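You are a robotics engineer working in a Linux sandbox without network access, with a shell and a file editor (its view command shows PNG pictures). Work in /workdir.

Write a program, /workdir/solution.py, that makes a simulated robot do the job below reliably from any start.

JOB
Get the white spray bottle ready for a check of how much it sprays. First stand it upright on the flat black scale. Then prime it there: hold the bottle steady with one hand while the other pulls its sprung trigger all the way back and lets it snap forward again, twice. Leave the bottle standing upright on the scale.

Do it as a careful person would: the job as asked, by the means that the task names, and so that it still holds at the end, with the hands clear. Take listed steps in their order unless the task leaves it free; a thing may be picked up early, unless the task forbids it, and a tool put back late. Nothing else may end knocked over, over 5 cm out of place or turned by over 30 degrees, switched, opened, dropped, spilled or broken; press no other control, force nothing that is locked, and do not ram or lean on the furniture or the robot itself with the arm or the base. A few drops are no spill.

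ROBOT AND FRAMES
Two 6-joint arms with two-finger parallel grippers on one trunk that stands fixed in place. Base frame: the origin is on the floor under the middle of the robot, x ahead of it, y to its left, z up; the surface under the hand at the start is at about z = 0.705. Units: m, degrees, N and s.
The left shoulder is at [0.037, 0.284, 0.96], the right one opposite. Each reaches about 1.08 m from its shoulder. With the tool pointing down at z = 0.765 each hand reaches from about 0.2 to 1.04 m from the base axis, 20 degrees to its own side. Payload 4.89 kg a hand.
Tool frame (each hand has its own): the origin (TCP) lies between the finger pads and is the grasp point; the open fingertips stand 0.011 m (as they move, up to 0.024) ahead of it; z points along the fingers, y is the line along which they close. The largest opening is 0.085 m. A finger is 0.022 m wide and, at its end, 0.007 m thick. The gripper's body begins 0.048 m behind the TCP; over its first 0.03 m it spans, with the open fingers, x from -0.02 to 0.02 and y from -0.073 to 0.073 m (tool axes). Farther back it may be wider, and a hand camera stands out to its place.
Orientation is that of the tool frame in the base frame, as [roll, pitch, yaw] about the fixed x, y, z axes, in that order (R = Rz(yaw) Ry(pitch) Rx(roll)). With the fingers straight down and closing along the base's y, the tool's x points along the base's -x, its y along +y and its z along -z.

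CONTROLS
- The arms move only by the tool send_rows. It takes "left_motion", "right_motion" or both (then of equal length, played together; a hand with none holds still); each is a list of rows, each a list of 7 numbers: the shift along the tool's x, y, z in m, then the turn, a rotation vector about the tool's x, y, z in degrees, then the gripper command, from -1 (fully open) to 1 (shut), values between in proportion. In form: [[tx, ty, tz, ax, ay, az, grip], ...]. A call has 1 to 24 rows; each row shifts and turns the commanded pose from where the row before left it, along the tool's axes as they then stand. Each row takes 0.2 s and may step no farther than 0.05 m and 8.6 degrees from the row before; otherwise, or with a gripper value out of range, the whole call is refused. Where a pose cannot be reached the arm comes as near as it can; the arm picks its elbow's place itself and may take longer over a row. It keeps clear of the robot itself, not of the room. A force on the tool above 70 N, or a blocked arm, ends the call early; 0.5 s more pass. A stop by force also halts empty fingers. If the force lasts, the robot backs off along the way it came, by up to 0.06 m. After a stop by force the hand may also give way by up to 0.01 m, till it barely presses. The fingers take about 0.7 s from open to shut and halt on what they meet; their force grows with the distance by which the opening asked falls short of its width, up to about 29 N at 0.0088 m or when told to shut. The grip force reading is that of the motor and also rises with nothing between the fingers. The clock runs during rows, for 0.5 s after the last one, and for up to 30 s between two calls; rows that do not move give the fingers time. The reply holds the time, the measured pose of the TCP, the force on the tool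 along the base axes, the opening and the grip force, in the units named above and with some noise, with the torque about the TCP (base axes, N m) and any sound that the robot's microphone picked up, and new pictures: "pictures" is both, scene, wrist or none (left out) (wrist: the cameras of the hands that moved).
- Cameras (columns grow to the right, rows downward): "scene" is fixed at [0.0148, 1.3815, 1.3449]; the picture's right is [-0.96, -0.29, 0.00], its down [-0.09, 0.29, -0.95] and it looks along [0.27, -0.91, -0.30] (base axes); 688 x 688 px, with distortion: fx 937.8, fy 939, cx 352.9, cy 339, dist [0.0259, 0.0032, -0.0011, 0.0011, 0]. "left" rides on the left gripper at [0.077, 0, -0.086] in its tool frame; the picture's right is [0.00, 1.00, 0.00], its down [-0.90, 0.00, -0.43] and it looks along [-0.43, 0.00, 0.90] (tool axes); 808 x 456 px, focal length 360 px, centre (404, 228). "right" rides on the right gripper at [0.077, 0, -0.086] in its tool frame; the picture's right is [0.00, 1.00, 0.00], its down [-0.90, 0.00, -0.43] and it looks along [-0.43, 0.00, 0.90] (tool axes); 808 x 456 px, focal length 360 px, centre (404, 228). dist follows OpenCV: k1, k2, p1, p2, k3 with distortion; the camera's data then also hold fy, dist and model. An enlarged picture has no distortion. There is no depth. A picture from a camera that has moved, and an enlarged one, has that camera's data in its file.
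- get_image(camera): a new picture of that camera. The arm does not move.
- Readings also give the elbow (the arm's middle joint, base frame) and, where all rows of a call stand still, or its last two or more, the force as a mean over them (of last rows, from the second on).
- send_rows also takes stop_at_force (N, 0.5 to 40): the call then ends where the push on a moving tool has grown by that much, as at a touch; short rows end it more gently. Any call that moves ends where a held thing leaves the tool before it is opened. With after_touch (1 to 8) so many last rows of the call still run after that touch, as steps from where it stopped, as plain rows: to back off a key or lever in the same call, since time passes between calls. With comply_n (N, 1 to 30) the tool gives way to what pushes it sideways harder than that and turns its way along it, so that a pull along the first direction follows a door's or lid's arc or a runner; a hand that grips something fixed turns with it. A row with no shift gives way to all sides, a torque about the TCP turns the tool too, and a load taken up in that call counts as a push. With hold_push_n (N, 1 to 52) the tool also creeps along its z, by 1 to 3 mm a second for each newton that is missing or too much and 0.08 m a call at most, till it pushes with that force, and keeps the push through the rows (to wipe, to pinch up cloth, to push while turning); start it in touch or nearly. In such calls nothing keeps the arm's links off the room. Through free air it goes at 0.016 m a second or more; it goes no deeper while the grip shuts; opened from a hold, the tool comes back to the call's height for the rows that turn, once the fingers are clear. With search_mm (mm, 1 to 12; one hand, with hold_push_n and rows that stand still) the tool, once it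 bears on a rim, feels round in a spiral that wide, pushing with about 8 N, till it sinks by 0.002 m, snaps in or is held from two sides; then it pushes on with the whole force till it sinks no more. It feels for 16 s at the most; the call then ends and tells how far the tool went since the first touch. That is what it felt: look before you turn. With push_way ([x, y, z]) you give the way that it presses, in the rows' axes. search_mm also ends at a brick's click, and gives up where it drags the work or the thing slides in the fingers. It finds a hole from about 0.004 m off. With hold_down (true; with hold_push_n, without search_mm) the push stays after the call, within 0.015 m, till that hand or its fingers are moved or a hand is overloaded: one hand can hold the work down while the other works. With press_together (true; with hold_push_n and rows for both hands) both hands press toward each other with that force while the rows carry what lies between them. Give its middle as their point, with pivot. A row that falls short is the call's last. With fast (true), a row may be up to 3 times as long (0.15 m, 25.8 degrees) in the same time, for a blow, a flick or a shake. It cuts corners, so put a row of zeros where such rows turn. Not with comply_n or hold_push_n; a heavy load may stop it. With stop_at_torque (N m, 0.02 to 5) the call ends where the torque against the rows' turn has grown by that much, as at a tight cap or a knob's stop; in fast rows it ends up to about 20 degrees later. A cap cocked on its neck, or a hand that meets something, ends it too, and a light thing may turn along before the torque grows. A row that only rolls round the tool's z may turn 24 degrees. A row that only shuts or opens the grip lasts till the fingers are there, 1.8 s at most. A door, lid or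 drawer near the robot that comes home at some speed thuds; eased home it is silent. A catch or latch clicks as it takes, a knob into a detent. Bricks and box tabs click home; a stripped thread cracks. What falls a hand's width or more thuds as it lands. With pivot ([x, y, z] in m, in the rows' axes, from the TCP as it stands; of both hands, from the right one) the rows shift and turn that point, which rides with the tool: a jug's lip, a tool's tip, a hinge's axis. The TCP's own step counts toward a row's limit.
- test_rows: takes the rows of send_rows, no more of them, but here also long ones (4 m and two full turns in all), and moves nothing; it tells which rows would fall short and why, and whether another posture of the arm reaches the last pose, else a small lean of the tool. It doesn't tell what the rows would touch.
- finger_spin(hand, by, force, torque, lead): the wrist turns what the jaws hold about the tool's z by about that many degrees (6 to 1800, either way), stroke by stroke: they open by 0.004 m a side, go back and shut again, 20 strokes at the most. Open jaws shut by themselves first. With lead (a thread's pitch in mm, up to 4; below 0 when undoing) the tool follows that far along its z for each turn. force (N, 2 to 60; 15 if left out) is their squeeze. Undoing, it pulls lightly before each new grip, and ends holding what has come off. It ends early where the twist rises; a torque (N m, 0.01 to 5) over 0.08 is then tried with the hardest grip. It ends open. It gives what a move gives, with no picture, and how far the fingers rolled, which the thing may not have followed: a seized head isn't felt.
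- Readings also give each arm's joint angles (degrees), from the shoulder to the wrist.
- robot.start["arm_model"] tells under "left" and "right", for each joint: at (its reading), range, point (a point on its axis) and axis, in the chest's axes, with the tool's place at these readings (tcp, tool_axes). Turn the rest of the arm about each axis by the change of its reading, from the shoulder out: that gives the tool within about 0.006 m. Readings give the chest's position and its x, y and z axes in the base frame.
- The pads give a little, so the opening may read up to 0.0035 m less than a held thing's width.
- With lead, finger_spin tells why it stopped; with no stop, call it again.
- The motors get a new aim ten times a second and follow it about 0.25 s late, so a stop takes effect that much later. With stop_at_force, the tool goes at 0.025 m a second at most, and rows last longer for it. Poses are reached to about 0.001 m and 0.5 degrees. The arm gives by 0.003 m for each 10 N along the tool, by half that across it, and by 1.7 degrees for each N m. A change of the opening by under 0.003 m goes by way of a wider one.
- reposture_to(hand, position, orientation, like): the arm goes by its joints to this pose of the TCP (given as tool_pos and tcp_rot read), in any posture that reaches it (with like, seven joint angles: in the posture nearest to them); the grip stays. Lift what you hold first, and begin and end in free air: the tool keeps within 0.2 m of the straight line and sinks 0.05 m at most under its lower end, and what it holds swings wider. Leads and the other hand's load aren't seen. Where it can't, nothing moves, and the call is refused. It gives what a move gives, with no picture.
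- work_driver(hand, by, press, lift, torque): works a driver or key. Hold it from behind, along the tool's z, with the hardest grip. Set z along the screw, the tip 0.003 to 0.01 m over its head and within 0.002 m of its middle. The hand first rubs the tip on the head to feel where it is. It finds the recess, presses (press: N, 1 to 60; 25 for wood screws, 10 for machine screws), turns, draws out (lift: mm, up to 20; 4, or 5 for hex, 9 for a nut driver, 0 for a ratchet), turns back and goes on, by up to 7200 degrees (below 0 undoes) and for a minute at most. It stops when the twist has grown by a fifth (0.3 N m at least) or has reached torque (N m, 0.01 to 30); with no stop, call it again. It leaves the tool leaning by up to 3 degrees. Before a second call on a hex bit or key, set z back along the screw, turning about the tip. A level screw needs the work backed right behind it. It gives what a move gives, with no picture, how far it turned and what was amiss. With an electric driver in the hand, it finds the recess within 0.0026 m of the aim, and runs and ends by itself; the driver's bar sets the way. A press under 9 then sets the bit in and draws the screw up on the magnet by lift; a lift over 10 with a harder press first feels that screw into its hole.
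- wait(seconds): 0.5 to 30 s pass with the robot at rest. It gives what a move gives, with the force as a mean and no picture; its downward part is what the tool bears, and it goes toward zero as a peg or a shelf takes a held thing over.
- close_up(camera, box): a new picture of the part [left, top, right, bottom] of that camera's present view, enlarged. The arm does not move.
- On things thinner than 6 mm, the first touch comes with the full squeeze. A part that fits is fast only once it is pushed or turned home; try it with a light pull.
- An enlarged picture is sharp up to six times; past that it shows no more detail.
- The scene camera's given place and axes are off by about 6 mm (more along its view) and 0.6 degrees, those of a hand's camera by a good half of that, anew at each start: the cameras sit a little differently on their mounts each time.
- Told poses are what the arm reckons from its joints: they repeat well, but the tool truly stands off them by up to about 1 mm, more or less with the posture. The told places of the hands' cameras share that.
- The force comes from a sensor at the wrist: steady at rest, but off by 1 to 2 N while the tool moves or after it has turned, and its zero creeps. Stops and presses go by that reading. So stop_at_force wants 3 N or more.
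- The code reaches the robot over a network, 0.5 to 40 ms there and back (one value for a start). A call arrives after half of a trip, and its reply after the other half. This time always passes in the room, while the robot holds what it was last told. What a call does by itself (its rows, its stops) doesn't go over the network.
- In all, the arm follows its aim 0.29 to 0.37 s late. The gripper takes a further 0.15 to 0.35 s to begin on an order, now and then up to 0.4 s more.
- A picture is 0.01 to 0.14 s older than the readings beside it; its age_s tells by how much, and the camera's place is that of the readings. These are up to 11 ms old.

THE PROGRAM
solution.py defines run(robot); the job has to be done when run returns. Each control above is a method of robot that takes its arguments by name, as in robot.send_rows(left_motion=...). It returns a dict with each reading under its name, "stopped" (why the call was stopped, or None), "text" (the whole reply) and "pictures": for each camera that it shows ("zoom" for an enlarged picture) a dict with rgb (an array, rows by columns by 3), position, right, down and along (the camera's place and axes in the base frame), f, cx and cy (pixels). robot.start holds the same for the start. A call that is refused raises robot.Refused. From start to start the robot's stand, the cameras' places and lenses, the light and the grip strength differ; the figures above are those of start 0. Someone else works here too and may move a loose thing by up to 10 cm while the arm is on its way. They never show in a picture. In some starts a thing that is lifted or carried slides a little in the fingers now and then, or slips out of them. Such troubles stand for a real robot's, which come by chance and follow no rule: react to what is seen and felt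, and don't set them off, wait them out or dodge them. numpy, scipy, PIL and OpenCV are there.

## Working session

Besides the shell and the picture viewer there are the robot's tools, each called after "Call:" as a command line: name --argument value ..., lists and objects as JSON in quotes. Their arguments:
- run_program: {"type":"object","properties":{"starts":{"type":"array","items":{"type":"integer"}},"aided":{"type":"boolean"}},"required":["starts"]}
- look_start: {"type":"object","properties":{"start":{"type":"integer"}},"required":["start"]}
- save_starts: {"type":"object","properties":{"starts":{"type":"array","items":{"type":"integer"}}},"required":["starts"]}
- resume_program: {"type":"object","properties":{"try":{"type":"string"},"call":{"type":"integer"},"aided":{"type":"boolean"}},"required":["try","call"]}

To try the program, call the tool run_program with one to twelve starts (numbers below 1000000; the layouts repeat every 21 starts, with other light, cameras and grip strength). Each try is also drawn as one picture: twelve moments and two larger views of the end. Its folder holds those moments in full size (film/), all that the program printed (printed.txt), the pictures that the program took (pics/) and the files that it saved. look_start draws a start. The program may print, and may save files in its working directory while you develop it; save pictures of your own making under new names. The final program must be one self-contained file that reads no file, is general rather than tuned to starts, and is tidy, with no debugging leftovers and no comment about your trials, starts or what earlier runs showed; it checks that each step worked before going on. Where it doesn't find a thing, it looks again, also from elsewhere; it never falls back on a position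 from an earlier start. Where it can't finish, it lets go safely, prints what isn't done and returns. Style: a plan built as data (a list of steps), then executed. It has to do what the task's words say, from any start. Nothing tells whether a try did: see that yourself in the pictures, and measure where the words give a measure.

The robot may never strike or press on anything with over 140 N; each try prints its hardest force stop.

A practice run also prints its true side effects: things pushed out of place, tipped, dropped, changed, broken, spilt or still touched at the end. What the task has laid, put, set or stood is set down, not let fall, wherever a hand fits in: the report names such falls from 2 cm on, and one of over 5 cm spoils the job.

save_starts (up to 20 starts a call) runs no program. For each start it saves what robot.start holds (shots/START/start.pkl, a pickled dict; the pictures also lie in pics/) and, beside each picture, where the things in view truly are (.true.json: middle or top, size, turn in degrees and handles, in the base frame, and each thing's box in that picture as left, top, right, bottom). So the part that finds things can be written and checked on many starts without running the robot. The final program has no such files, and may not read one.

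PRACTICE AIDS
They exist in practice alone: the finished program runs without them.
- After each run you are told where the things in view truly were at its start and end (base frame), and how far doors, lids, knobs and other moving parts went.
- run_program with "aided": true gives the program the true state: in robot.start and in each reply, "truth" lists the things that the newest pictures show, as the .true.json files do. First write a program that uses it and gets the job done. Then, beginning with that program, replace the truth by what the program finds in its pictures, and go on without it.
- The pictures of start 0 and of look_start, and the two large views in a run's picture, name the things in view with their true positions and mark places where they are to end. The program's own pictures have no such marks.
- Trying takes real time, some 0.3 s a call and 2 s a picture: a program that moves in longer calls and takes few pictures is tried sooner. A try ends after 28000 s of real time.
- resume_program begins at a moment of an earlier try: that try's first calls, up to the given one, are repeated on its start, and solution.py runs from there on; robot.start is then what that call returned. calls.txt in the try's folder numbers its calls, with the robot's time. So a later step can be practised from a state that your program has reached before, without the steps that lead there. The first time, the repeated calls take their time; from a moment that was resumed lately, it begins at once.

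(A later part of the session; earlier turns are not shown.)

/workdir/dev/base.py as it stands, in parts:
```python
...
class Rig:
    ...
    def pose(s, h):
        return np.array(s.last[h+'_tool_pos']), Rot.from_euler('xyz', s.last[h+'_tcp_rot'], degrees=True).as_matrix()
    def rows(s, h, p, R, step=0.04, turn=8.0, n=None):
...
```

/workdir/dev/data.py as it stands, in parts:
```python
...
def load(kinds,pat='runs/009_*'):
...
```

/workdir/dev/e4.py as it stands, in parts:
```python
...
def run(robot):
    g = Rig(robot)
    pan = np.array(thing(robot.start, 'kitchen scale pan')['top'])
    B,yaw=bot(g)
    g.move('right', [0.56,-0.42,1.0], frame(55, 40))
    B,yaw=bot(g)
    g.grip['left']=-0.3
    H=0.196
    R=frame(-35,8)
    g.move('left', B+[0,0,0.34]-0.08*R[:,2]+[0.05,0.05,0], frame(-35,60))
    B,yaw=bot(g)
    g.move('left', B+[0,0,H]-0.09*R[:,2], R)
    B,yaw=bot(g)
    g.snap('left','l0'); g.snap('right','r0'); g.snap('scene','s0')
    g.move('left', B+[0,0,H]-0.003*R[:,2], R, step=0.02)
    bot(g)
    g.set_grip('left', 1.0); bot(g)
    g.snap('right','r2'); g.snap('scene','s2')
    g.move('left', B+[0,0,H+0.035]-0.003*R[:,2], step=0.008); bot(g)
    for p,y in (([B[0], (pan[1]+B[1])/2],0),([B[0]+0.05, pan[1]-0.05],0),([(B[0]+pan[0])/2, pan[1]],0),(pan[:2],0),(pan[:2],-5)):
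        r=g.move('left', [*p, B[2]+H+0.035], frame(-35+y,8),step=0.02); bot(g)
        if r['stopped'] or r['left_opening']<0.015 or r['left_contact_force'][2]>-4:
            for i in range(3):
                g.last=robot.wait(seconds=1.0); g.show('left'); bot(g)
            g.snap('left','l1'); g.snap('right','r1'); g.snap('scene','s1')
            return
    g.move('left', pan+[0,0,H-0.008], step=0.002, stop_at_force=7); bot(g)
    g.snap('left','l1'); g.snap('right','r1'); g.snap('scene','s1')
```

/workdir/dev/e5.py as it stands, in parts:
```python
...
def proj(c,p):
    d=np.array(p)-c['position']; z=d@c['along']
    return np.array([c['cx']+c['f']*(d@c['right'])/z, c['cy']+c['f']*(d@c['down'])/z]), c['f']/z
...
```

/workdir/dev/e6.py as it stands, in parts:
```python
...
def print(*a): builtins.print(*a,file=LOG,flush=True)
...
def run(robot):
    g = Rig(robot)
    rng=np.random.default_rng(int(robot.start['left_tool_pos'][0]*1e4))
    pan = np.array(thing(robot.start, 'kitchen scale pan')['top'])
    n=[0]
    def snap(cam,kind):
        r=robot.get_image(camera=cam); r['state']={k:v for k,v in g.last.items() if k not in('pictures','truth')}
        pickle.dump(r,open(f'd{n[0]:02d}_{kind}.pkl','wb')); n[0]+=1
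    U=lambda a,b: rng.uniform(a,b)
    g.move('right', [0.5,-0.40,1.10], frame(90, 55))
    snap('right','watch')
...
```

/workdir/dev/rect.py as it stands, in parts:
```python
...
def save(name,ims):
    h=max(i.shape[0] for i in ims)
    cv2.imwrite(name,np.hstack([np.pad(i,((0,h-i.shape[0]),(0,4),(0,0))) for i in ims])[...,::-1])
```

```bash
cd /workdir; cat > dev/vis.py <<'E'
import cv2
import numpy as np
from scipy.spatial import ConvexHull
from scipy.spatial.transform import Rotation

TABLE = 0.705
GRIP_HEIGHT = 0.253
UP = np.array([0.0, 0.0, 1.0])

def heading(yaw):
    a = np.radians(yaw)
    return np.array([np.cos(a), np.sin(a), 0.0])

def place(poses, points):
    poses = np.asarray(poses, float)
    turn = Rotation.from_euler("ZYX", poses[..., 3:], degrees=True).as_matrix()
    return np.asarray(points) @ np.swapaxes(turn, -1, -2) + poses[..., None, :3]

def loft(sections, power=2.0):
    angle = np.linspace(0, 2 * np.pi, 24, endpoint=False)
    c, s = (np.sign(f(angle)) * np.abs(f(angle)) ** (2 / power) for f in (np.cos, np.sin))
    return np.vstack([np.column_stack([a * c, b * s, np.full_like(c, z)]) for z, a, b in sections])

def slab(profile, half_width, bevel=0.0):
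    p = np.array(profile, float)
    middle, half = (p.max(0) + p.min(0)) / 2, np.ptp(p, axis=0) / 2
    inner = middle + (p - middle) * (1 - bevel / half)
    return np.array([(x, side * w, z) for q, w in ((p, half_width - bevel), (inner, half_width)) for x, z in q for side in (-1, 1)])

class Shape:
    def __init__(self, parts, origin):
        self.parts = {name: ConvexHull(np.array(points) / 1000 - origin) for name, points in parts.items()}

    def hidden(self, points, eye, but=None):
        out = np.zeros(len(points), bool)
        for name, hull in self.parts.items():
            if name == but:
                continue
            normal, offset = hull.equations[:, :3], hull.equations[:, 3]
            rate = (eye - points) @ normal.T
            cut = -(points @ normal.T + offset) / np.where(rate == 0, 1e-12, rate)
            out |= np.where(rate < 0, cut, 0).max(1).clip(0) < np.where(rate >= 0, cut, 1).min(1)
        return out

    def outline(self, view, pose, spacing=4.0):
        eye = Rotation.from_euler("ZYX", pose[3:], degrees=True).inv().apply(view.eye - pose[:3])
        points, ways = [], []
        for name, hull in self.parts.items():
            pixels = view.project(place(pose, hull.points))
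            loop = cv2.convexHull(pixels, returnPoints=False).ravel()
            loop = np.append(loop, loop[0])
            edge = np.diff(pixels[loop], axis=0)
            run = np.append(0, np.cumsum(np.hypot(*edge.T)))
            at = np.arange(0, run[-1], max(spacing, run[-1] / 120))
            rim = np.column_stack([np.interp(at, run, axis) for axis in hull.points[loop].T])
            way = np.arctan2(edge[:, 1], edge[:, 0])[np.searchsorted(run, at, "right") - 1]
            seen = ~self.hidden(rim, eye, name) & (view.read(view.clear, place(pose, rim)) > 0.5)
            points.append(rim[seen])
            ways.append(way[seen])
        way = 2 * np.concatenate(ways)
        return np.vstack(points), -np.column_stack([np.cos(way), np.sin(way)])

    def fit(self, view, pose, spread, rounds=10, count=200):
        rng = np.random.default_rng(0)
        pose, cov = np.array(pose, float), np.diag(np.square(spread))
        for k in range(rounds):
            if k % 3 == 0:
                points, ways = self.outline(view, pose)
                if len(points) < 30:
                    return pose, 0.0
            tries = rng.multivariate_normal(pose, cov, count)
            tries[0] = pose
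            spots = place(tries, points)
            blur = np.clip(np.median(view.project(spots[:20]).std(0)) * 0.5, 1, 8)
            score = (view.read(view.edges(2 ** round(np.log2(blur))), spots) * ways).sum(2).mean(1)
            best = tries[np.argsort(score)[-count // 10:]]
            cov = 0.3 * cov + 0.7 * (best - pose).T @ (best - pose) / len(best)
            pose = best.mean(0)
        return pose, float((view.read(view.edges(1), place(pose, points)) * ways).sum(1).mean())

BOTTLE = Shape({
    "body": loft([(0, 48, 25), (5, 52.5, 28.5), (90, 52.7, 29), (100, 52, 28), (110, 48.5, 25.5), (130, 38, 21), (150, 27, 19.5), (170, 17.5, 17), (184, 13, 13)], 2.4),
    "neck": loft([(170, 13.9, 13.9), (210, 13.9, 13.9)]),
    "collar": loft([(206, 16.6, 16.6), (226, 16.6, 16.6)]),
    "stem": loft([(220, 11, 11), (242, 11, 11)]),
    "head": slab([(-36, 246), (-15.5, 235.5), (13, 237.5), (45, 247), (45, 266.5), (41.5, 269.3), (-22, 265.5), (-28, 263), (-32, 258)], 12, 2.5),
    "heel": slab([(-39.5, 230), (-33.5, 224.5), (-10, 239), (-30, 256), (-33, 254)], 11.9, 2.5),
    "nozzle": slab([(42, 251), (58.5, 251), (58.5, 267), (42, 267)], 8, 1),
    "trigger": slab([(32.5, 246), (41, 248), (47.5, 219), (45, 200), (39, 200)], 6, 1),
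}, GRIP_HEIGHT * UP)

class View:
    def __init__(self, picture, readings):
        rgb = picture["rgb"]
        lens = np.array([[picture["f"], 0, picture["cx"]], [0, picture.get("fy", picture["f"]), picture["cy"]], [0, 0, 1]])
        if picture.get("dist") is not None:
            rgb = cv2.undistort(rgb, lens, np.array(picture["dist"]))
        self.eye = np.array(picture["position"])
        self.matrix = lens @ np.array([picture["right"], picture["down"], picture["along"]])
        self.rgb = cv2.GaussianBlur(rgb.astype(np.float32), (0, 0), 0.8)
        self.clear = np.ones(rgb.shape[:2], np.float32)
        for hand in ("left", "right"):
            self.mask_hand(readings[hand + "_tool_pos"], readings[hand + "_tcp_rot"], readings[hand + "_opening"])
        self.blurred = {}

    def mask_hand(self, position, angles, opening):
        half = opening / 2
        tip = np.interp(opening, [0, 0.04, 0.085], [0.025, 0.023, 0.012])
        for side in (-1, 1):
            finger = [(x, side * y, z) for x in (-0.014, 0.014) for y in (half - 0.001, half + 0.012) for z in (tip + 0.003, -0.048)]
            links = [(x, side * y, z) for x in (-0.021, 0.021) for y, z in ((half - 0.001, tip - 0.036), (half + 0.03, tip - 0.036), (0.075, -0.06), (0.012, -0.06))]
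            palm = [(x, side * y, z) for x in (-0.02, 0.02) for y in (0, 0.04) for z in (-0.046, -0.06)]
            for piece in (finger, links, palm):
                corners = place([*position, *angles[::-1]], piece)
                if ((corners - self.eye) @ self.matrix[2]).min() > 0.02:
                    cv2.fillConvexPoly(self.clear, cv2.convexHull(self.project(corners)).astype(np.int32), 0)

    def project(self, points):
        q = (points - self.eye) @ self.matrix.T
        return (q[..., :2] / np.maximum(q[..., 2:], 1e-3) - 0.5).astype(np.float32)

    def read(self, image, points):
        pixels = self.project(points)
        values = cv2.remap(image, pixels.reshape(-1, pixels.shape[-2], 2), None, cv2.INTER_LINEAR)
        return values.reshape(pixels.shape[:-1] + image.shape[2:])

    def edges(self, blur):
        if not self.blurred:
            tone = np.log(self.rgb + 20)
            tone = cv2.transform(tone, np.array([[0.33, 0.33, 0.33], [1.0, 0, -1.0], [1.5, -1.5, 0]]))
            dx, dy = (cv2.Sobel(tone, -1, *order, scale=1 / 8) for order in ((1, 0), (0, 1)))
            xx, yy, xy = (cv2.transform(a * b, np.ones((1, 3))) for a, b in ((dx, dx), (dy, dy), (dx, dy)))
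            size = np.sqrt(xx + yy)
            self.blurred[0] = cv2.merge([xx - yy, 2 * xy]) / ((size + 1e-6) * (size + 0.06))[..., None]
        if blur not in self.blurred:
            self.blurred[blur] = cv2.GaussianBlur(self.blurred[0], (0, 0), blur)
        return self.blurred[blur]
E
cat > dev/t1.py <<'E'
import sys,time; sys.path.insert(0,'/workdir/dev')
from vis import *; import data
from PIL import Image
rng=np.random.default_rng(1)
kinds=sys.argv[1].split(',')
S={'watch':[.008,.008,.003,12,0,0],'high':[.008,.008,.003,8,0,0],'hover':[.008,.008,.003,8,0,0],'open':[.003,.003,.003,3,0,0],'shut':[.003,.003,.003,1,0,0],'held':[.003,.003,.008,1,0,0]}
def draw(v,p,shape,pose):
    im=(p['rgb']*(0.6+0.4*v.clear[...,None])+np.array([0,0,60])*(1-v.clear[...,None])).astype(np.uint8).copy()
    pts,_=shape.outline(v,pose)
    for u in v.project(place(pose,pts)): cv2.circle(im,tuple(int(round(a)) for a in u),1,(0,255,0),-1)
    return im
if __name__=='__main__':
  for kind in kinds:
    ims=[];E=[]
    for f,h,p,st,b,T in data.load([kind]):
        t=time.process_time()
        v=View(p,st); true=np.array([*(b['foot']+GRIP_HEIGHT*UP),b['yaw'],0,0])
        sp=np.array(S[kind]); init=true+sp*rng.normal(size=6).clip(-1.5,1.5)
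        pose,q=BOTTLE.fit(v,init,sp)
        e=pose-true; R=Rotation.from_euler('z',b['yaw'],degrees=True).inv()
        ee=R.apply(e[:3]) if kind!='watch' else e[:3]
        E.append((f.split('/')[0],[*ee*1000,e[3],q,time.process_time()-t],f))
        ims.append(draw(v,p,BOTTLE,pose))
    print(kind)
    for s in sorted({e[0] for e in E}):
        A=np.array([e[1] for e in E if e[0]==s]); m=np.median(A,0)
        print(' ',s,len(A),'med',m.round(2),'maxdev',np.abs(A-m).max(0)[:4].round(1),'minq',A[:,4].min().round(2))
    o=np.argsort([e[1][4] for e in E]); pick=[*o[:2],o[len(o)//2],o[-1]]
    print([E[i][2] for i in pick])
    Image.fromarray(np.vstack([np.hstack([ims[pick[0]],ims[pick[1]]]),np.hstack([ims[pick[2]],ims[pick[3]]])])).save(f'/tmp/{kind}.png')
E
python3 - <<'E'
import numpy as np
np.set_printoptions(suppress=True)
import sys; sys.argv=['','watch,high,hover,open,shut,held']
exec(open('/workdir/dev/t1.py').read())
E
```

```text
watch
  009_start0 3 med [  1.46 -11.17   3.81  -0.31   0.6    0.11] maxdev [0.7 0.5 0.4 0.9] minq 0.59
  009_start11 4 med [ 3.43 -5.07 -1.12  0.73  0.57  0.09] maxdev [1.  7.9 2.5 0.4] minq 0.46
  009_start13 4 med [ 6.21 -1.41  2.75  0.67  0.54  0.08] maxdev [1.5 6.1 1.1 1.1] minq 0.42
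  009_start14 4 med [1.23 1.84 4.63 0.12 0.54 0.08] maxdev [1.3 6.1 2.9 1.3] minq 0.48
  009_start15 4 med [ 0.22 -2.91 -3.23  0.47  0.57  0.08] maxdev [1.6 7.7 3.6 1.2] minq 0.48
  009_start16 4 med [ 0.28  4.59 -1.11  0.49  0.58  0.07] maxdev [0.6 5.3 3.8 0.9] minq 0.48
  009_start17 4 med [ 0.17  2.18 -1.48 -1.68  0.58  0.08] maxdev [ 3.9 24.8  8.   2.8] minq 0.47
  009_start7 3 med [-0.91 -1.05  2.56  0.11  0.55  0.08] maxdev [0.9 1.3 0.3 0.5] minq 0.55
['009_start13/d47_watch.pkl', '009_start11/d36_watch.pkl', '009_start13/d00_watch.pkl', '009_start17/d23_watch.pkl']
high
  009_start0 3 med [ 4.38  1.79  0.18 -0.33  0.5   0.1 ] maxdev [ 6.   0.5 10.6  0.8] minq 0.47
  009_start11 4 med [ 3.93  0.65 -8.44 -0.13  0.45  0.09] maxdev [0.6 1.4 0.9 0.1] minq 0.42
  009_start13 4 med [-0.92  0.12 -5.69 -0.07  0.48  0.09] maxdev [0.7 0.6 0.6 0.3] minq 0.44
  009_start14 4 med [-2.19 -1.33 -1.21  0.67  0.49  0.1 ] maxdev [0.4 0.5 3.2 0.6] minq 0.45
  009_start15 4 med [ 1.8   0.42 -3.29  0.31  0.49  0.1 ] maxdev [0.8 0.9 1.4 0.6] minq 0.43
  009_start16 4 med [ 3.93  1.64 -7.8   0.13  0.48  0.1 ] maxdev [1.  0.8 0.3 0.6] minq 0.44
  009_start17 4 med [ 5.23 -0.   -4.36  0.17  0.47  0.1 ] maxdev [1.  1.2 1.7 0.3] minq 0.44
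  009_start7 3 med [ 0.26 -0.05 -3.93 -0.27  0.5   0.09] maxdev [0.6 0.6 0.6 0.2] minq 0.47
['009_start11/d37_high.pkl', '009_start15/d24_high.pkl', '009_start17/d24_high.pkl', '009_start7/d08_high.pkl']
hover
  009_start0 3 med [ 2.73  1.84  2.81 -0.14  0.52  0.13] maxdev [1.2 0.7 0.6 0.3] minq 0.49
  009_start11 4 med [ 3.35  0.52 -7.31  0.16  0.49  0.13] maxdev [0.6 0.5 0.3 0.3] minq 0.42
  009_start13 4 med [-0.89  0.3  -5.31  0.01  0.49  0.14] maxdev [0.7 1.1 1.7 0.2] minq 0.44
  009_start14 4 med [-2.07 -1.13 -1.02  0.31  0.46  0.12] maxdev [0.4 1.2 0.7 0.4] minq 0.44
  009_start15 4 med [ 1.96  0.57 -2.86 -0.03  0.46  0.12] maxdev [0.2 1.1 0.2 0.7] minq 0.44
  009_start16 4 med [ 4.16  1.21 -7.74 -0.02  0.45  0.12] maxdev [1.2 0.6 2.9 0.3] minq 0.44
  009_start17 4 med [ 4.79 -0.27 -2.63  0.04  0.47  0.14] maxdev [0.3 0.5 0.5 0.4] minq 0.46
  009_start7 3 med [ 0.22 -0.53 -3.75 -0.13  0.47  0.14] maxdev [0.7 0.1 1.1 0.1] minq 0.42
['009_start11/d38_hover.pkl', '009_start7/d09_hover.pkl', '009_start17/d02_hover.pkl', '009_start0/d20_hover.pkl']Traceback (most recent call last):
  File "<stdin>", line 4, in <module>
  File "<string>", line 23, in <module>
  File "<string>", line 9, in draw
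  File "/workdir/dev/vis.py", line 56, in outline
    way = np.arctan2(edge[:, 1], edge[:, 0])[np.searchsorted(run, at, "right") - 1]
          ~~~~~~~~~~~~~~~~~~~~~~~~~~~~~~~~~~^^^^^^^^^^^^^^^^^^^^^^^^^^^^^^^^^^^^^^^
IndexError: index 14 is out of bounds for axis 0 with size 14
```

```bash
cd /workdir; sed -i 's/at = np.arange(0, run\[-1\], max(spacing, run\[-1\] \/ 120))/at = np.linspace(0, run[-1], int(min(run[-1] \/ spacing, 120)), endpoint=False)/' dev/vis.py; sed -i 's/^rng=np/np.set_printoptions(suppress=True)\nrng=np/' dev/t1.py; python3 dev/t1.py open,shut,held; python3 - <<'E'
from PIL import Image
W=Image.new('RGB',(1616,456*3))
for i,k in enumerate(['watch','hover','held']): W.paste(Image.open(f'/tmp/{k}.png').crop((0,0,1616,456)),(0,456*i))
W.save('/tmp/m.png')
E
```

```text
open
  009_start0 5 med [ 2.22  0.92  3.86 -0.2   0.52  0.11] maxdev [0.7 0.4 0.6 0.2] minq 0.5
  009_start11 7 med [ 2.65  0.88 -6.12 -0.15  0.47  0.12] maxdev [0.8 0.5 1.  0.4] minq 0.45
  009_start13 10 med [-1.19  0.05 -4.41 -0.08  0.52  0.12] maxdev [0.7 1.  1.  0.4] minq 0.48
  009_start14 6 med [-2.31 -1.57  0.1   0.46  0.49  0.11] maxdev [0.5 0.7 0.3 0.3] minq 0.47
  009_start15 4 med [ 1.75  0.4  -1.83  0.06  0.5   0.12] maxdev [0.5 0.8 0.3 0.4] minq 0.46
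  009_start16 4 med [ 4.17  1.03 -7.12 -0.03  0.5   0.12] maxdev [0.6 0.3 0.8 0.3] minq 0.48
  009_start17 13 med [ 4.59 -0.87 -2.19 -0.03  0.48  0.11] maxdev [0.8 0.5 0.9 0.4] minq 0.46
  009_start7 4 med [-0.08 -0.43 -2.91 -0.07  0.49  0.12] maxdev [0.7 0.5 1.  0.2] minq 0.46
['009_start11/d39_open.pkl', '009_start17/d37_open.pkl', '009_start13/d11_open.pkl', '009_start13/d18_open.pkl']
shut
  009_start0 5 med [2.24 1.56 6.38 1.19 0.44 0.11] maxdev [0.4 1.4 1.4 1.6] minq 0.43
  009_start11 7 med [ 2.03  0.89 -5.36  0.19  0.39  0.11] maxdev [1.4 0.3 4.  0.6] minq 0.38
  009_start13 10 med [-1.48 -0.06 -3.26 -0.29  0.43  0.11] maxdev [1.3 1.1 3.2 0.9] minq 0.39
  009_start14 6 med [-3.33 -1.16  3.76 -0.17  0.43  0.11] maxdev [0.8 0.7 3.2 0.8] minq 0.39
  009_start15 4 med [0.82 0.71 1.36 0.81 0.43 0.12] maxdev [0.7 0.5 1.5 0.6] minq 0.39
  009_start16 4 med [ 3.48  1.4  -3.21  0.74  0.42  0.11] maxdev [0.4 0.6 1.  0.5] minq 0.41
  009_start17 13 med [ 4.38  0.45 -0.86  2.82  0.41  0.1 ] maxdev [1.8 1.8 3.2 2.9] minq 0.38
  009_start7 4 med [-0.92 -0.55  0.32  0.45  0.42  0.11] maxdev [1.2 0.8 0.7 1. ] minq 0.42
['009_start11/d40_shut.pkl', '009_start17/d42_shut.pkl', '009_start17/d20_shut.pkl', '009_start14/d15_shut.pkl']
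held
  009_start0 11 med [2.29 1.75 6.6  0.83 0.44 0.12] maxdev [1.1 1.4 2.  1.6] minq 0.38
  009_start11 15 med [ 2.62  0.67 -6.3   0.11  0.41  0.11] maxdev [1.6 1.2 4.3 0.5] minq 0.36
  009_start13 20 med [-1.01 -0.04 -4.29 -0.23  0.44  0.1 ] maxdev [1.7 2.1 2.5 2.2] minq 0.38
  009_start14 12 med [-2.91 -1.17  2.71  0.05  0.44  0.1 ] maxdev [1.9 1.1 3.8 3.3] minq 0.37
  009_start15 8 med [1.37 0.61 0.75 0.88 0.42 0.1 ] maxdev [1.6 0.6 5.1 1.2] minq 0.37
  009_start16 8 med [ 3.23  1.01 -2.21  1.04  0.4   0.11] maxdev [5.7 2.1 8.2 1.7] minq 0.37
  009_start17 27 med [ 4.79 -1.1  -2.01  0.08  0.39  0.11] maxdev [ 3.1  2.4 11.2  3.9] minq 0.33
  009_start7 9 med [-0.55  0.06  1.06  0.76  0.43  0.11] maxdev [1.8 1.3 6.3 1.2] minq 0.38
['009_start17/d40_held.pkl', '009_start17/d49_held.pkl', '009_start17/d18_held.pkl', '009_start13/d21_held.pkl']
```

View /tmp/m.png

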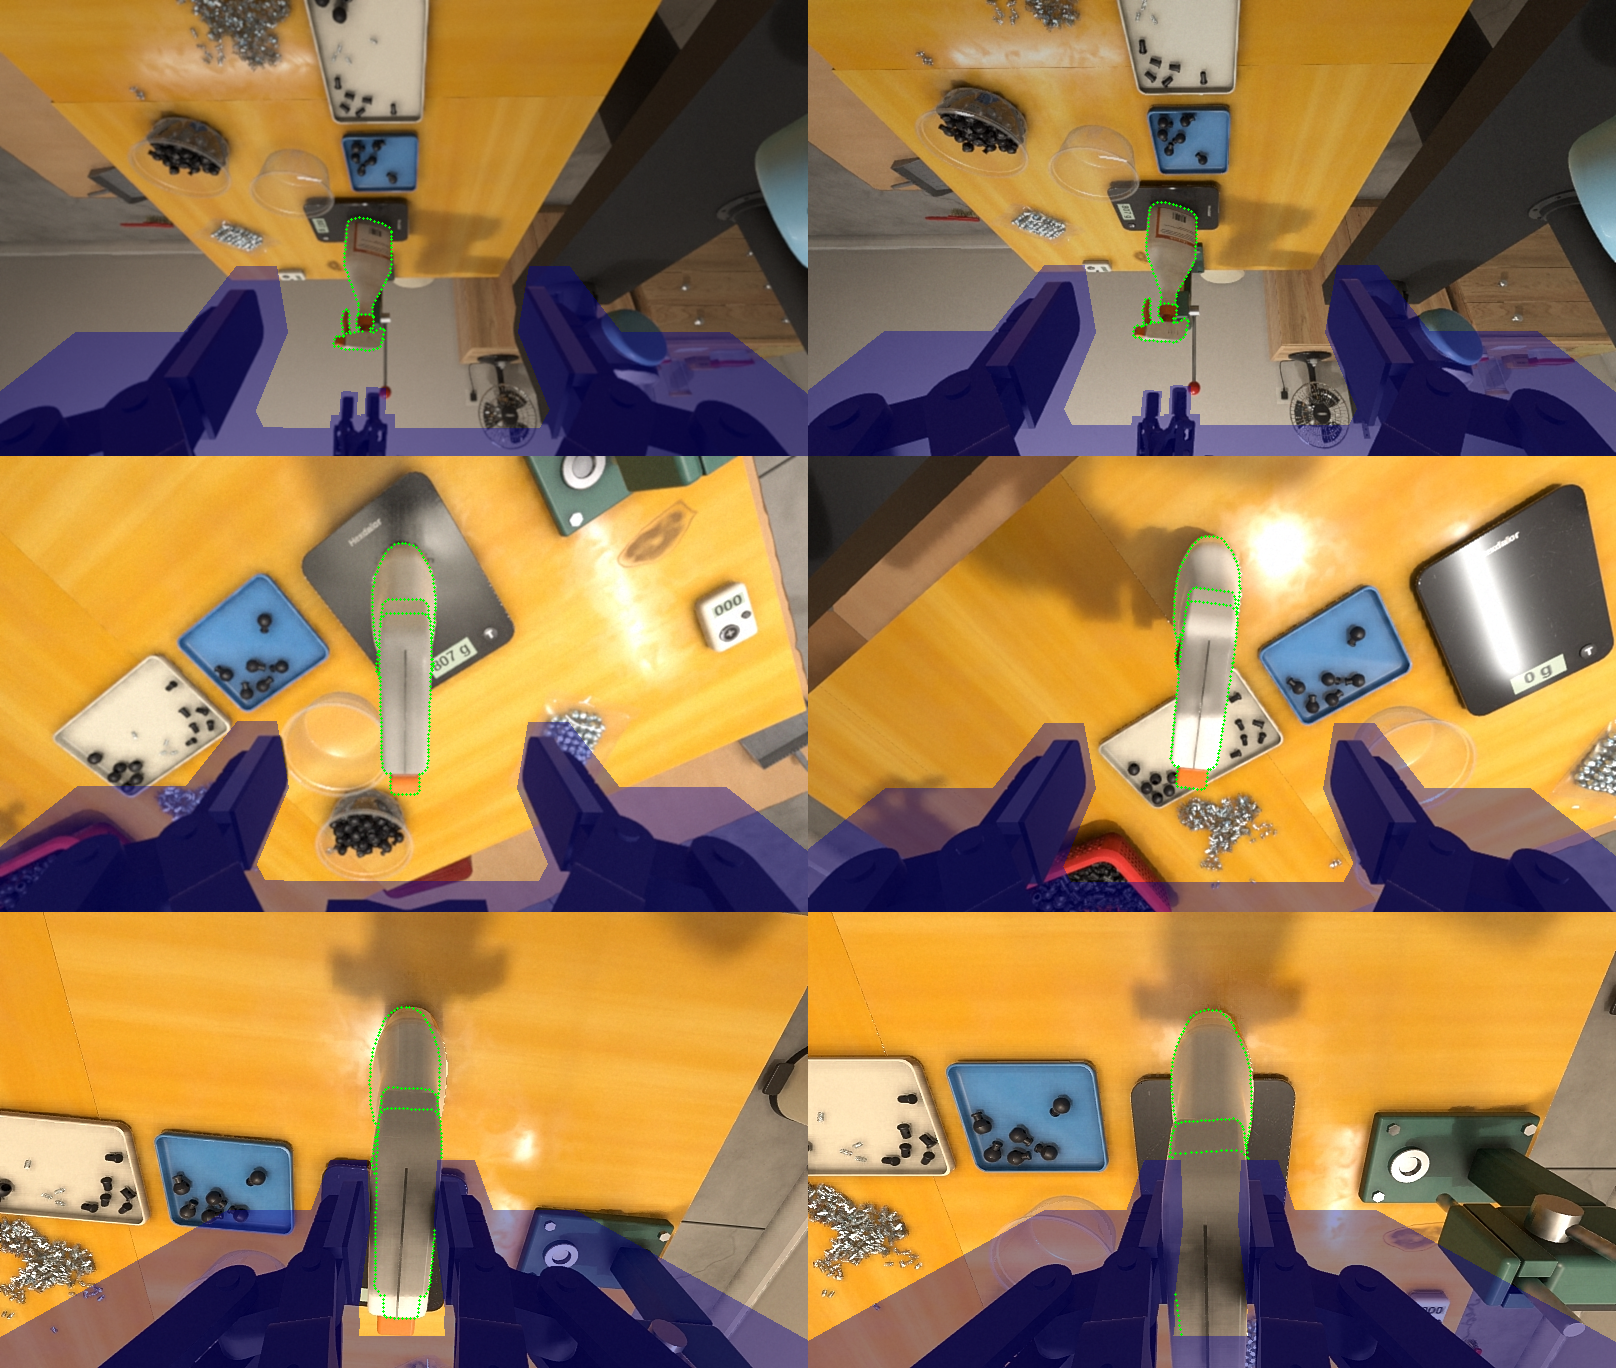

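```bash
cd /workdir; python3 - <<'E'
s=open('dev/vis.py').read()
s=s.replace('''    "head": slab([(-36, 246), (-15.5, 235.5), (13, 237.5), (45, 247), (45, 266.5), (41.5, 269.3), (-22, 265.5), (-28, 263), (-32, 258)], 12, 2.5),
    "heel": slab([(-39.5, 230), (-33.5, 224.5), (-10, 239), (-30, 256), (-33, 254)], 11.9, 2.5),
''','''    "head": slab([(-39.5, 230), (-33.5, 227), (13, 237.5), (45, 247), (45, 266.5), (41.5, 269.3), (-22, 265.5), (-28, 263), (-32, 258)], 12, 2.5),
''')
a=s.index('        for hand in ("left", "right"):\n            self.mask'); b=s.index('    def project')
s=s[:a]+'''        if hand != "scene":
            tool = [*readings[hand + "_tool_pos"], *readings[hand + "_tcp_rot"][::-1]]
            gap = readings[hand + "_opening"] / 2 + 0.004
            (left, top), (right, _), (_, palm) = self.project(place(tool, [(0.012, -gap, 0.024), (0.012, gap, 0.024), (0.015, 0, -0.048)])).astype(int)
            self.clear[top:, :left] = self.clear[top:, right:] = self.clear[palm:] = 0
        self.blurred = {}

'''+s[b:]
s=s.replace('def __init__(self, picture, readings):','def __init__(self, picture, hand, readings):')
open('dev/vis.py','w').write(s)
s=open('dev/t1.py').read().replace('View(p,st)','View(p,h,st)')
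open('dev/t1.py','w').write(s)
E
python3 dev/t1.py open,shut,held;  python3 - <<'E'
from PIL import Image
W=Image.new('RGB',(1600,900))
for i,k in enumerate(['open','held']):
    I=Image.open(f'/tmp/{k}.png')
    for j in range(2): W.paste(I.crop((304+808*j,6+456*(1-i),504+808*j,456+456*(1-i))).resize((400,900),Image.LANCZOS),(400*(2*i+j),0))
W.save('/tmp/m.png')
E
```

```text
open
  009_start0 5 med [ 2.1   0.91  3.93 -0.12  0.57  0.11] maxdev [0.8 0.4 1.  0.3] minq 0.55
  009_start11 7 med [ 2.67  0.89 -6.37 -0.1   0.51  0.11] maxdev [0.8 0.5 0.9 0.5] minq 0.49
  009_start13 10 med [-1.27  0.05 -4.53 -0.08  0.55  0.11] maxdev [0.7 1.  0.7 0.4] minq 0.51
  009_start14 6 med [-2.31 -1.6  -0.32  0.32  0.54  0.11] maxdev [0.6 0.7 0.7 0.2] minq 0.53
  009_start15 4 med [ 1.61  0.39 -1.64 -0.02  0.55  0.11] maxdev [0.6 0.8 0.6 0.4] minq 0.52
  009_start16 4 med [ 4.12  1.03 -6.21 -0.11  0.54  0.11] maxdev [0.8 0.4 0.2 0.3] minq 0.53
  009_start17 13 med [ 4.63 -0.89 -1.63 -0.04  0.53  0.1 ] maxdev [1.  0.4 1.1 0.5] minq 0.51
  009_start7 4 med [-0.22 -0.42 -2.21 -0.12  0.53  0.11] maxdev [0.6 0.6 0.2 0.1] minq 0.5
['009_start11/d39_open.pkl', '009_start11/d25_open.pkl', '009_start16/d10_open.pkl', '009_start0/d21_open.pkl']
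shut
  009_start0 5 med [ 2.76  0.81  4.71 -0.17  0.53  0.09] maxdev [0.4 0.6 1.  0.3] minq 0.5
  009_start11 7 med [ 2.38  0.79 -6.21 -0.    0.46  0.1 ] maxdev [1.1 0.4 0.8 0.3] minq 0.45
  009_start13 10 med [-1.25  0.01 -4.34 -0.04  0.49  0.12] maxdev [1.1 0.8 1.1 0.4] minq 0.47
  009_start14 6 med [-2.61 -1.19  0.49  0.37  0.52  0.13] maxdev [0.7 0.8 1.3 0.3] minq 0.5
  009_start15 4 med [ 1.45  0.19 -1.28  0.06  0.51  0.11] maxdev [0.4 0.5 0.3 0.5] minq 0.49
  009_start16 4 med [ 4.11  1.01 -5.96  0.    0.51  0.1 ] maxdev [0.3 0.8 0.5 0.3] minq 0.5
  009_start17 13 med [ 4.52 -1.13 -1.88 -0.13  0.5   0.1 ] maxdev [3.7 1.8 9.7 3.1] minq 0.45
  009_start7 4 med [-0.39 -0.56 -1.62 -0.17  0.51  0.11] maxdev [1.  0.6 0.4 0.1] minq 0.5
['009_start11/d26_shut.pkl', '009_start11/d31_shut.pkl', '009_start13/d19_shut.pkl', '009_start14/d15_shut.pkl']
held
  009_start0 11 med [ 2.56  0.93  4.88 -0.2   0.51  0.09] maxdev [1.4 1.2 1.4 0.6] minq 0.44
  009_start11 15 med [ 2.55  0.68 -6.65 -0.04  0.47  0.11] maxdev [1.1 1.1 2.1 0.6] minq 0.4
  009_start13 20 med [-0.96 -0.06 -4.3  -0.12  0.48  0.11] maxdev [1.3 2.1 1.8 0.5] minq 0.44
  009_start14 12 med [-2.23 -1.1   0.22  0.32  0.5   0.11] maxdev [0.9 2.3 2.7 0.5] minq 0.44
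  009_start15 8 med [ 1.65  0.11 -1.4   0.16  0.51  0.11] maxdev [ 3.   0.9 10.   0.7] minq 0.47
  009_start16 8 med [ 4.09  0.58 -6.01  0.    0.49  0.11] maxdev [1.2 1.9 0.9 0.5] minq 0.41
  009_start17 27 med [ 4.87 -1.78 -1.57 -0.09  0.45  0.11] maxdev [1.1 1.5 2.  0.5] minq 0.39
  009_start7 9 med [ 0.11 -0.55 -1.76 -0.3   0.5   0.09] maxdev [2.2 1.  2.  0.4] minq 0.44
['009_start17/d40_held.pkl', '009_start17/d43_held.pkl', '009_start16/d22_held.pkl', '009_start14/d16_held.pkl']
```

View /tmp/m.png

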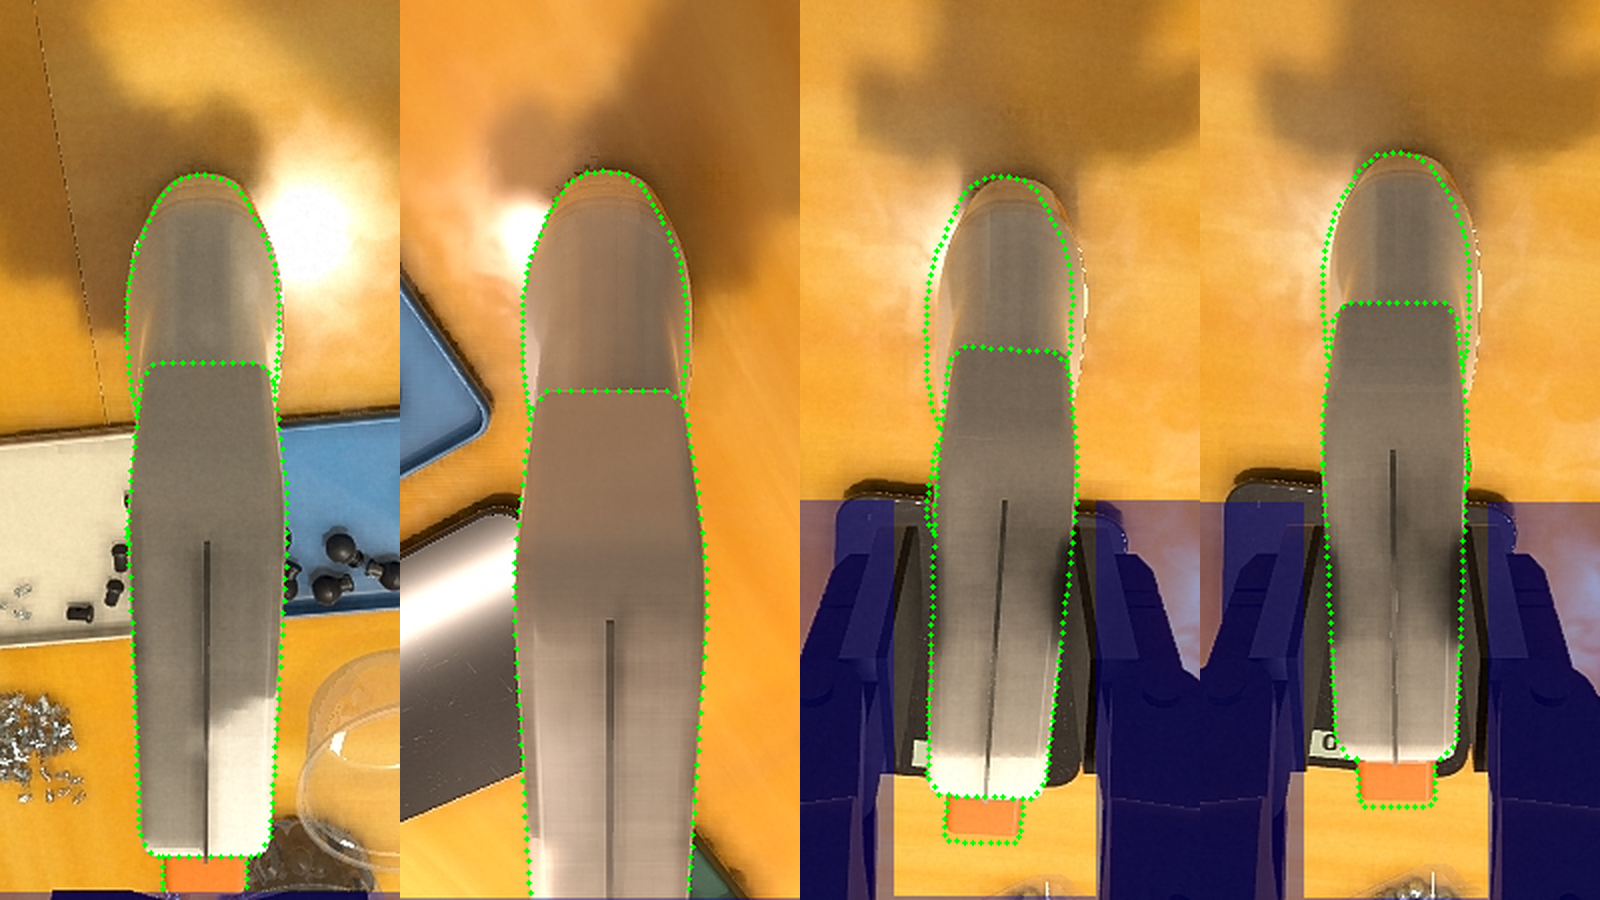

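```bash
cd /workdir; cat > dev/t2.py <<'E'
import sys,time; sys.path.insert(0,'/workdir/dev')
from vis import *; import data
np.set_printoptions(suppress=True,linewidth=200)
bias={};E=[]
for f,h,p,st,b,T in data.load(['open','shut','held']):
    s=f.split('/')[0]
    true=np.array([*(b['foot']+GRIP_HEIGHT*UP),b['yaw'],0,0]); R=Rotation.from_euler('z',b['yaw'],degrees=True)
    if 'open' in f:
        if s not in bias:
            pose,q=BOTTLE.fit(View(p,h,st),true,[.003,.003,.003,3,0,0]); bias[s]=R.inv().apply(pose[:3]-true[:3])
        continue
    t=time.process_time()
    v=View(p,h,st)
    nom=np.array([*(st['left_tool_pos']+R.apply(bias[s])),(st['left_tcp_rot'][2])%360-180,0,0])
    res=[BOTTLE.fit(v,nom-[0,0,d,0,0,0],[.003+d/6,.001,.003,1,1.5,1],rounds=9) for d in (0,.008,.016,.026)]
    pose,q=max(res,key=lambda r:r[1])
    e=R.inv().apply(pose[:3]-true[:3])-bias[s]
    E.append([*e*1000,pose[3]-true[3],*pose[4:],q,time.process_time()-t])
    if abs(e).max()>0.003 or b['tilt']>1: print(f,np.round(E[-1],2),'slide',(R.inv().apply(true[:3]-st['left_tool_pos'])*1000).round(),b['tilt'],[(round((r[0][2]-nom[2])*1000),round(r[1],2)) for r in res])
E=np.array(E); print(len(E),E.mean(0).round(2),E.std(0).round(2),E[:,6].min())
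E
python3 dev/t2.py
```

```text
009_start0/d24_held.pkl [ 3.06  0.1   0.55 -0.07  1.12  0.25  0.55  0.3 ] slide [-0.  0. -4.] 1 [(-3, 0.55), (-4, 0.54), (-3, 0.51), (-12, 0.37)]
009_start13/d21_held.pkl [ 4.69 -0.67 -3.36 -0.66  1.69  0.74  0.5   0.26] slide [ -9.   2. -31.] 0 [(-28, 0.36), (-35, 0.46), (-35, 0.49), (-34, 0.5)]
163 [ 0.61 -0.25  0.45  0.03  0.29  0.25  0.51  0.27] [0.82 0.66 0.78 0.29 0.4  0.43 0.03 0.03] 0.4228280484676361
```

```bash
cd /workdir; cat > dev/t3.py <<'E'
import sys,time,pickle,json; sys.path.insert(0,'/workdir/dev')
from vis import *; import data
from PIL import Image
def rect(v,c):
    g=np.mgrid[-130:130,-110:110].transpose(1,2,0)/1000
    P=np.dstack([g[...,0]+c[0]+0.018,g[...,1]+c[1],np.full(g.shape[:2],0.723)])
    return v.read(v.rgb,P).astype(np.uint8)
rows=[]
for kind in('watch','high'):
    seen=set();r=[]
    for f,h,p,st,b,T in data.load([kind]):
        s=f.split('/')[0]
        if s in seen or 'kitchen scale pan' not in T: continue
        seen.add(s); r.append(rect(View(p,h,st),T['kitchen scale pan']['top']))
    rows.append(np.hstack((r+r)[:8]))
for cam in('left','scene'):
    r=[]
    for n in range(8):
        s=pickle.load(open(f'shots/{n}/start.pkl','rb'))
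        import glob
        T=json.load(open(glob.glob(f'shots/{n}/pics/*scene*.true.json')[0]))
        T=T if isinstance(T,list) else T['things']
        c=[t for t in T if t['name']=='kitchen scale pan'][0]['top']
        r.append(rect(View(s['pictures'][cam],cam,s),c))
    rows.append(np.hstack(r))
Image.fromarray(np.vstack(rows)).save('/tmp/m.png')
E
python3 dev/t3.py
```

```text
(no output)
```

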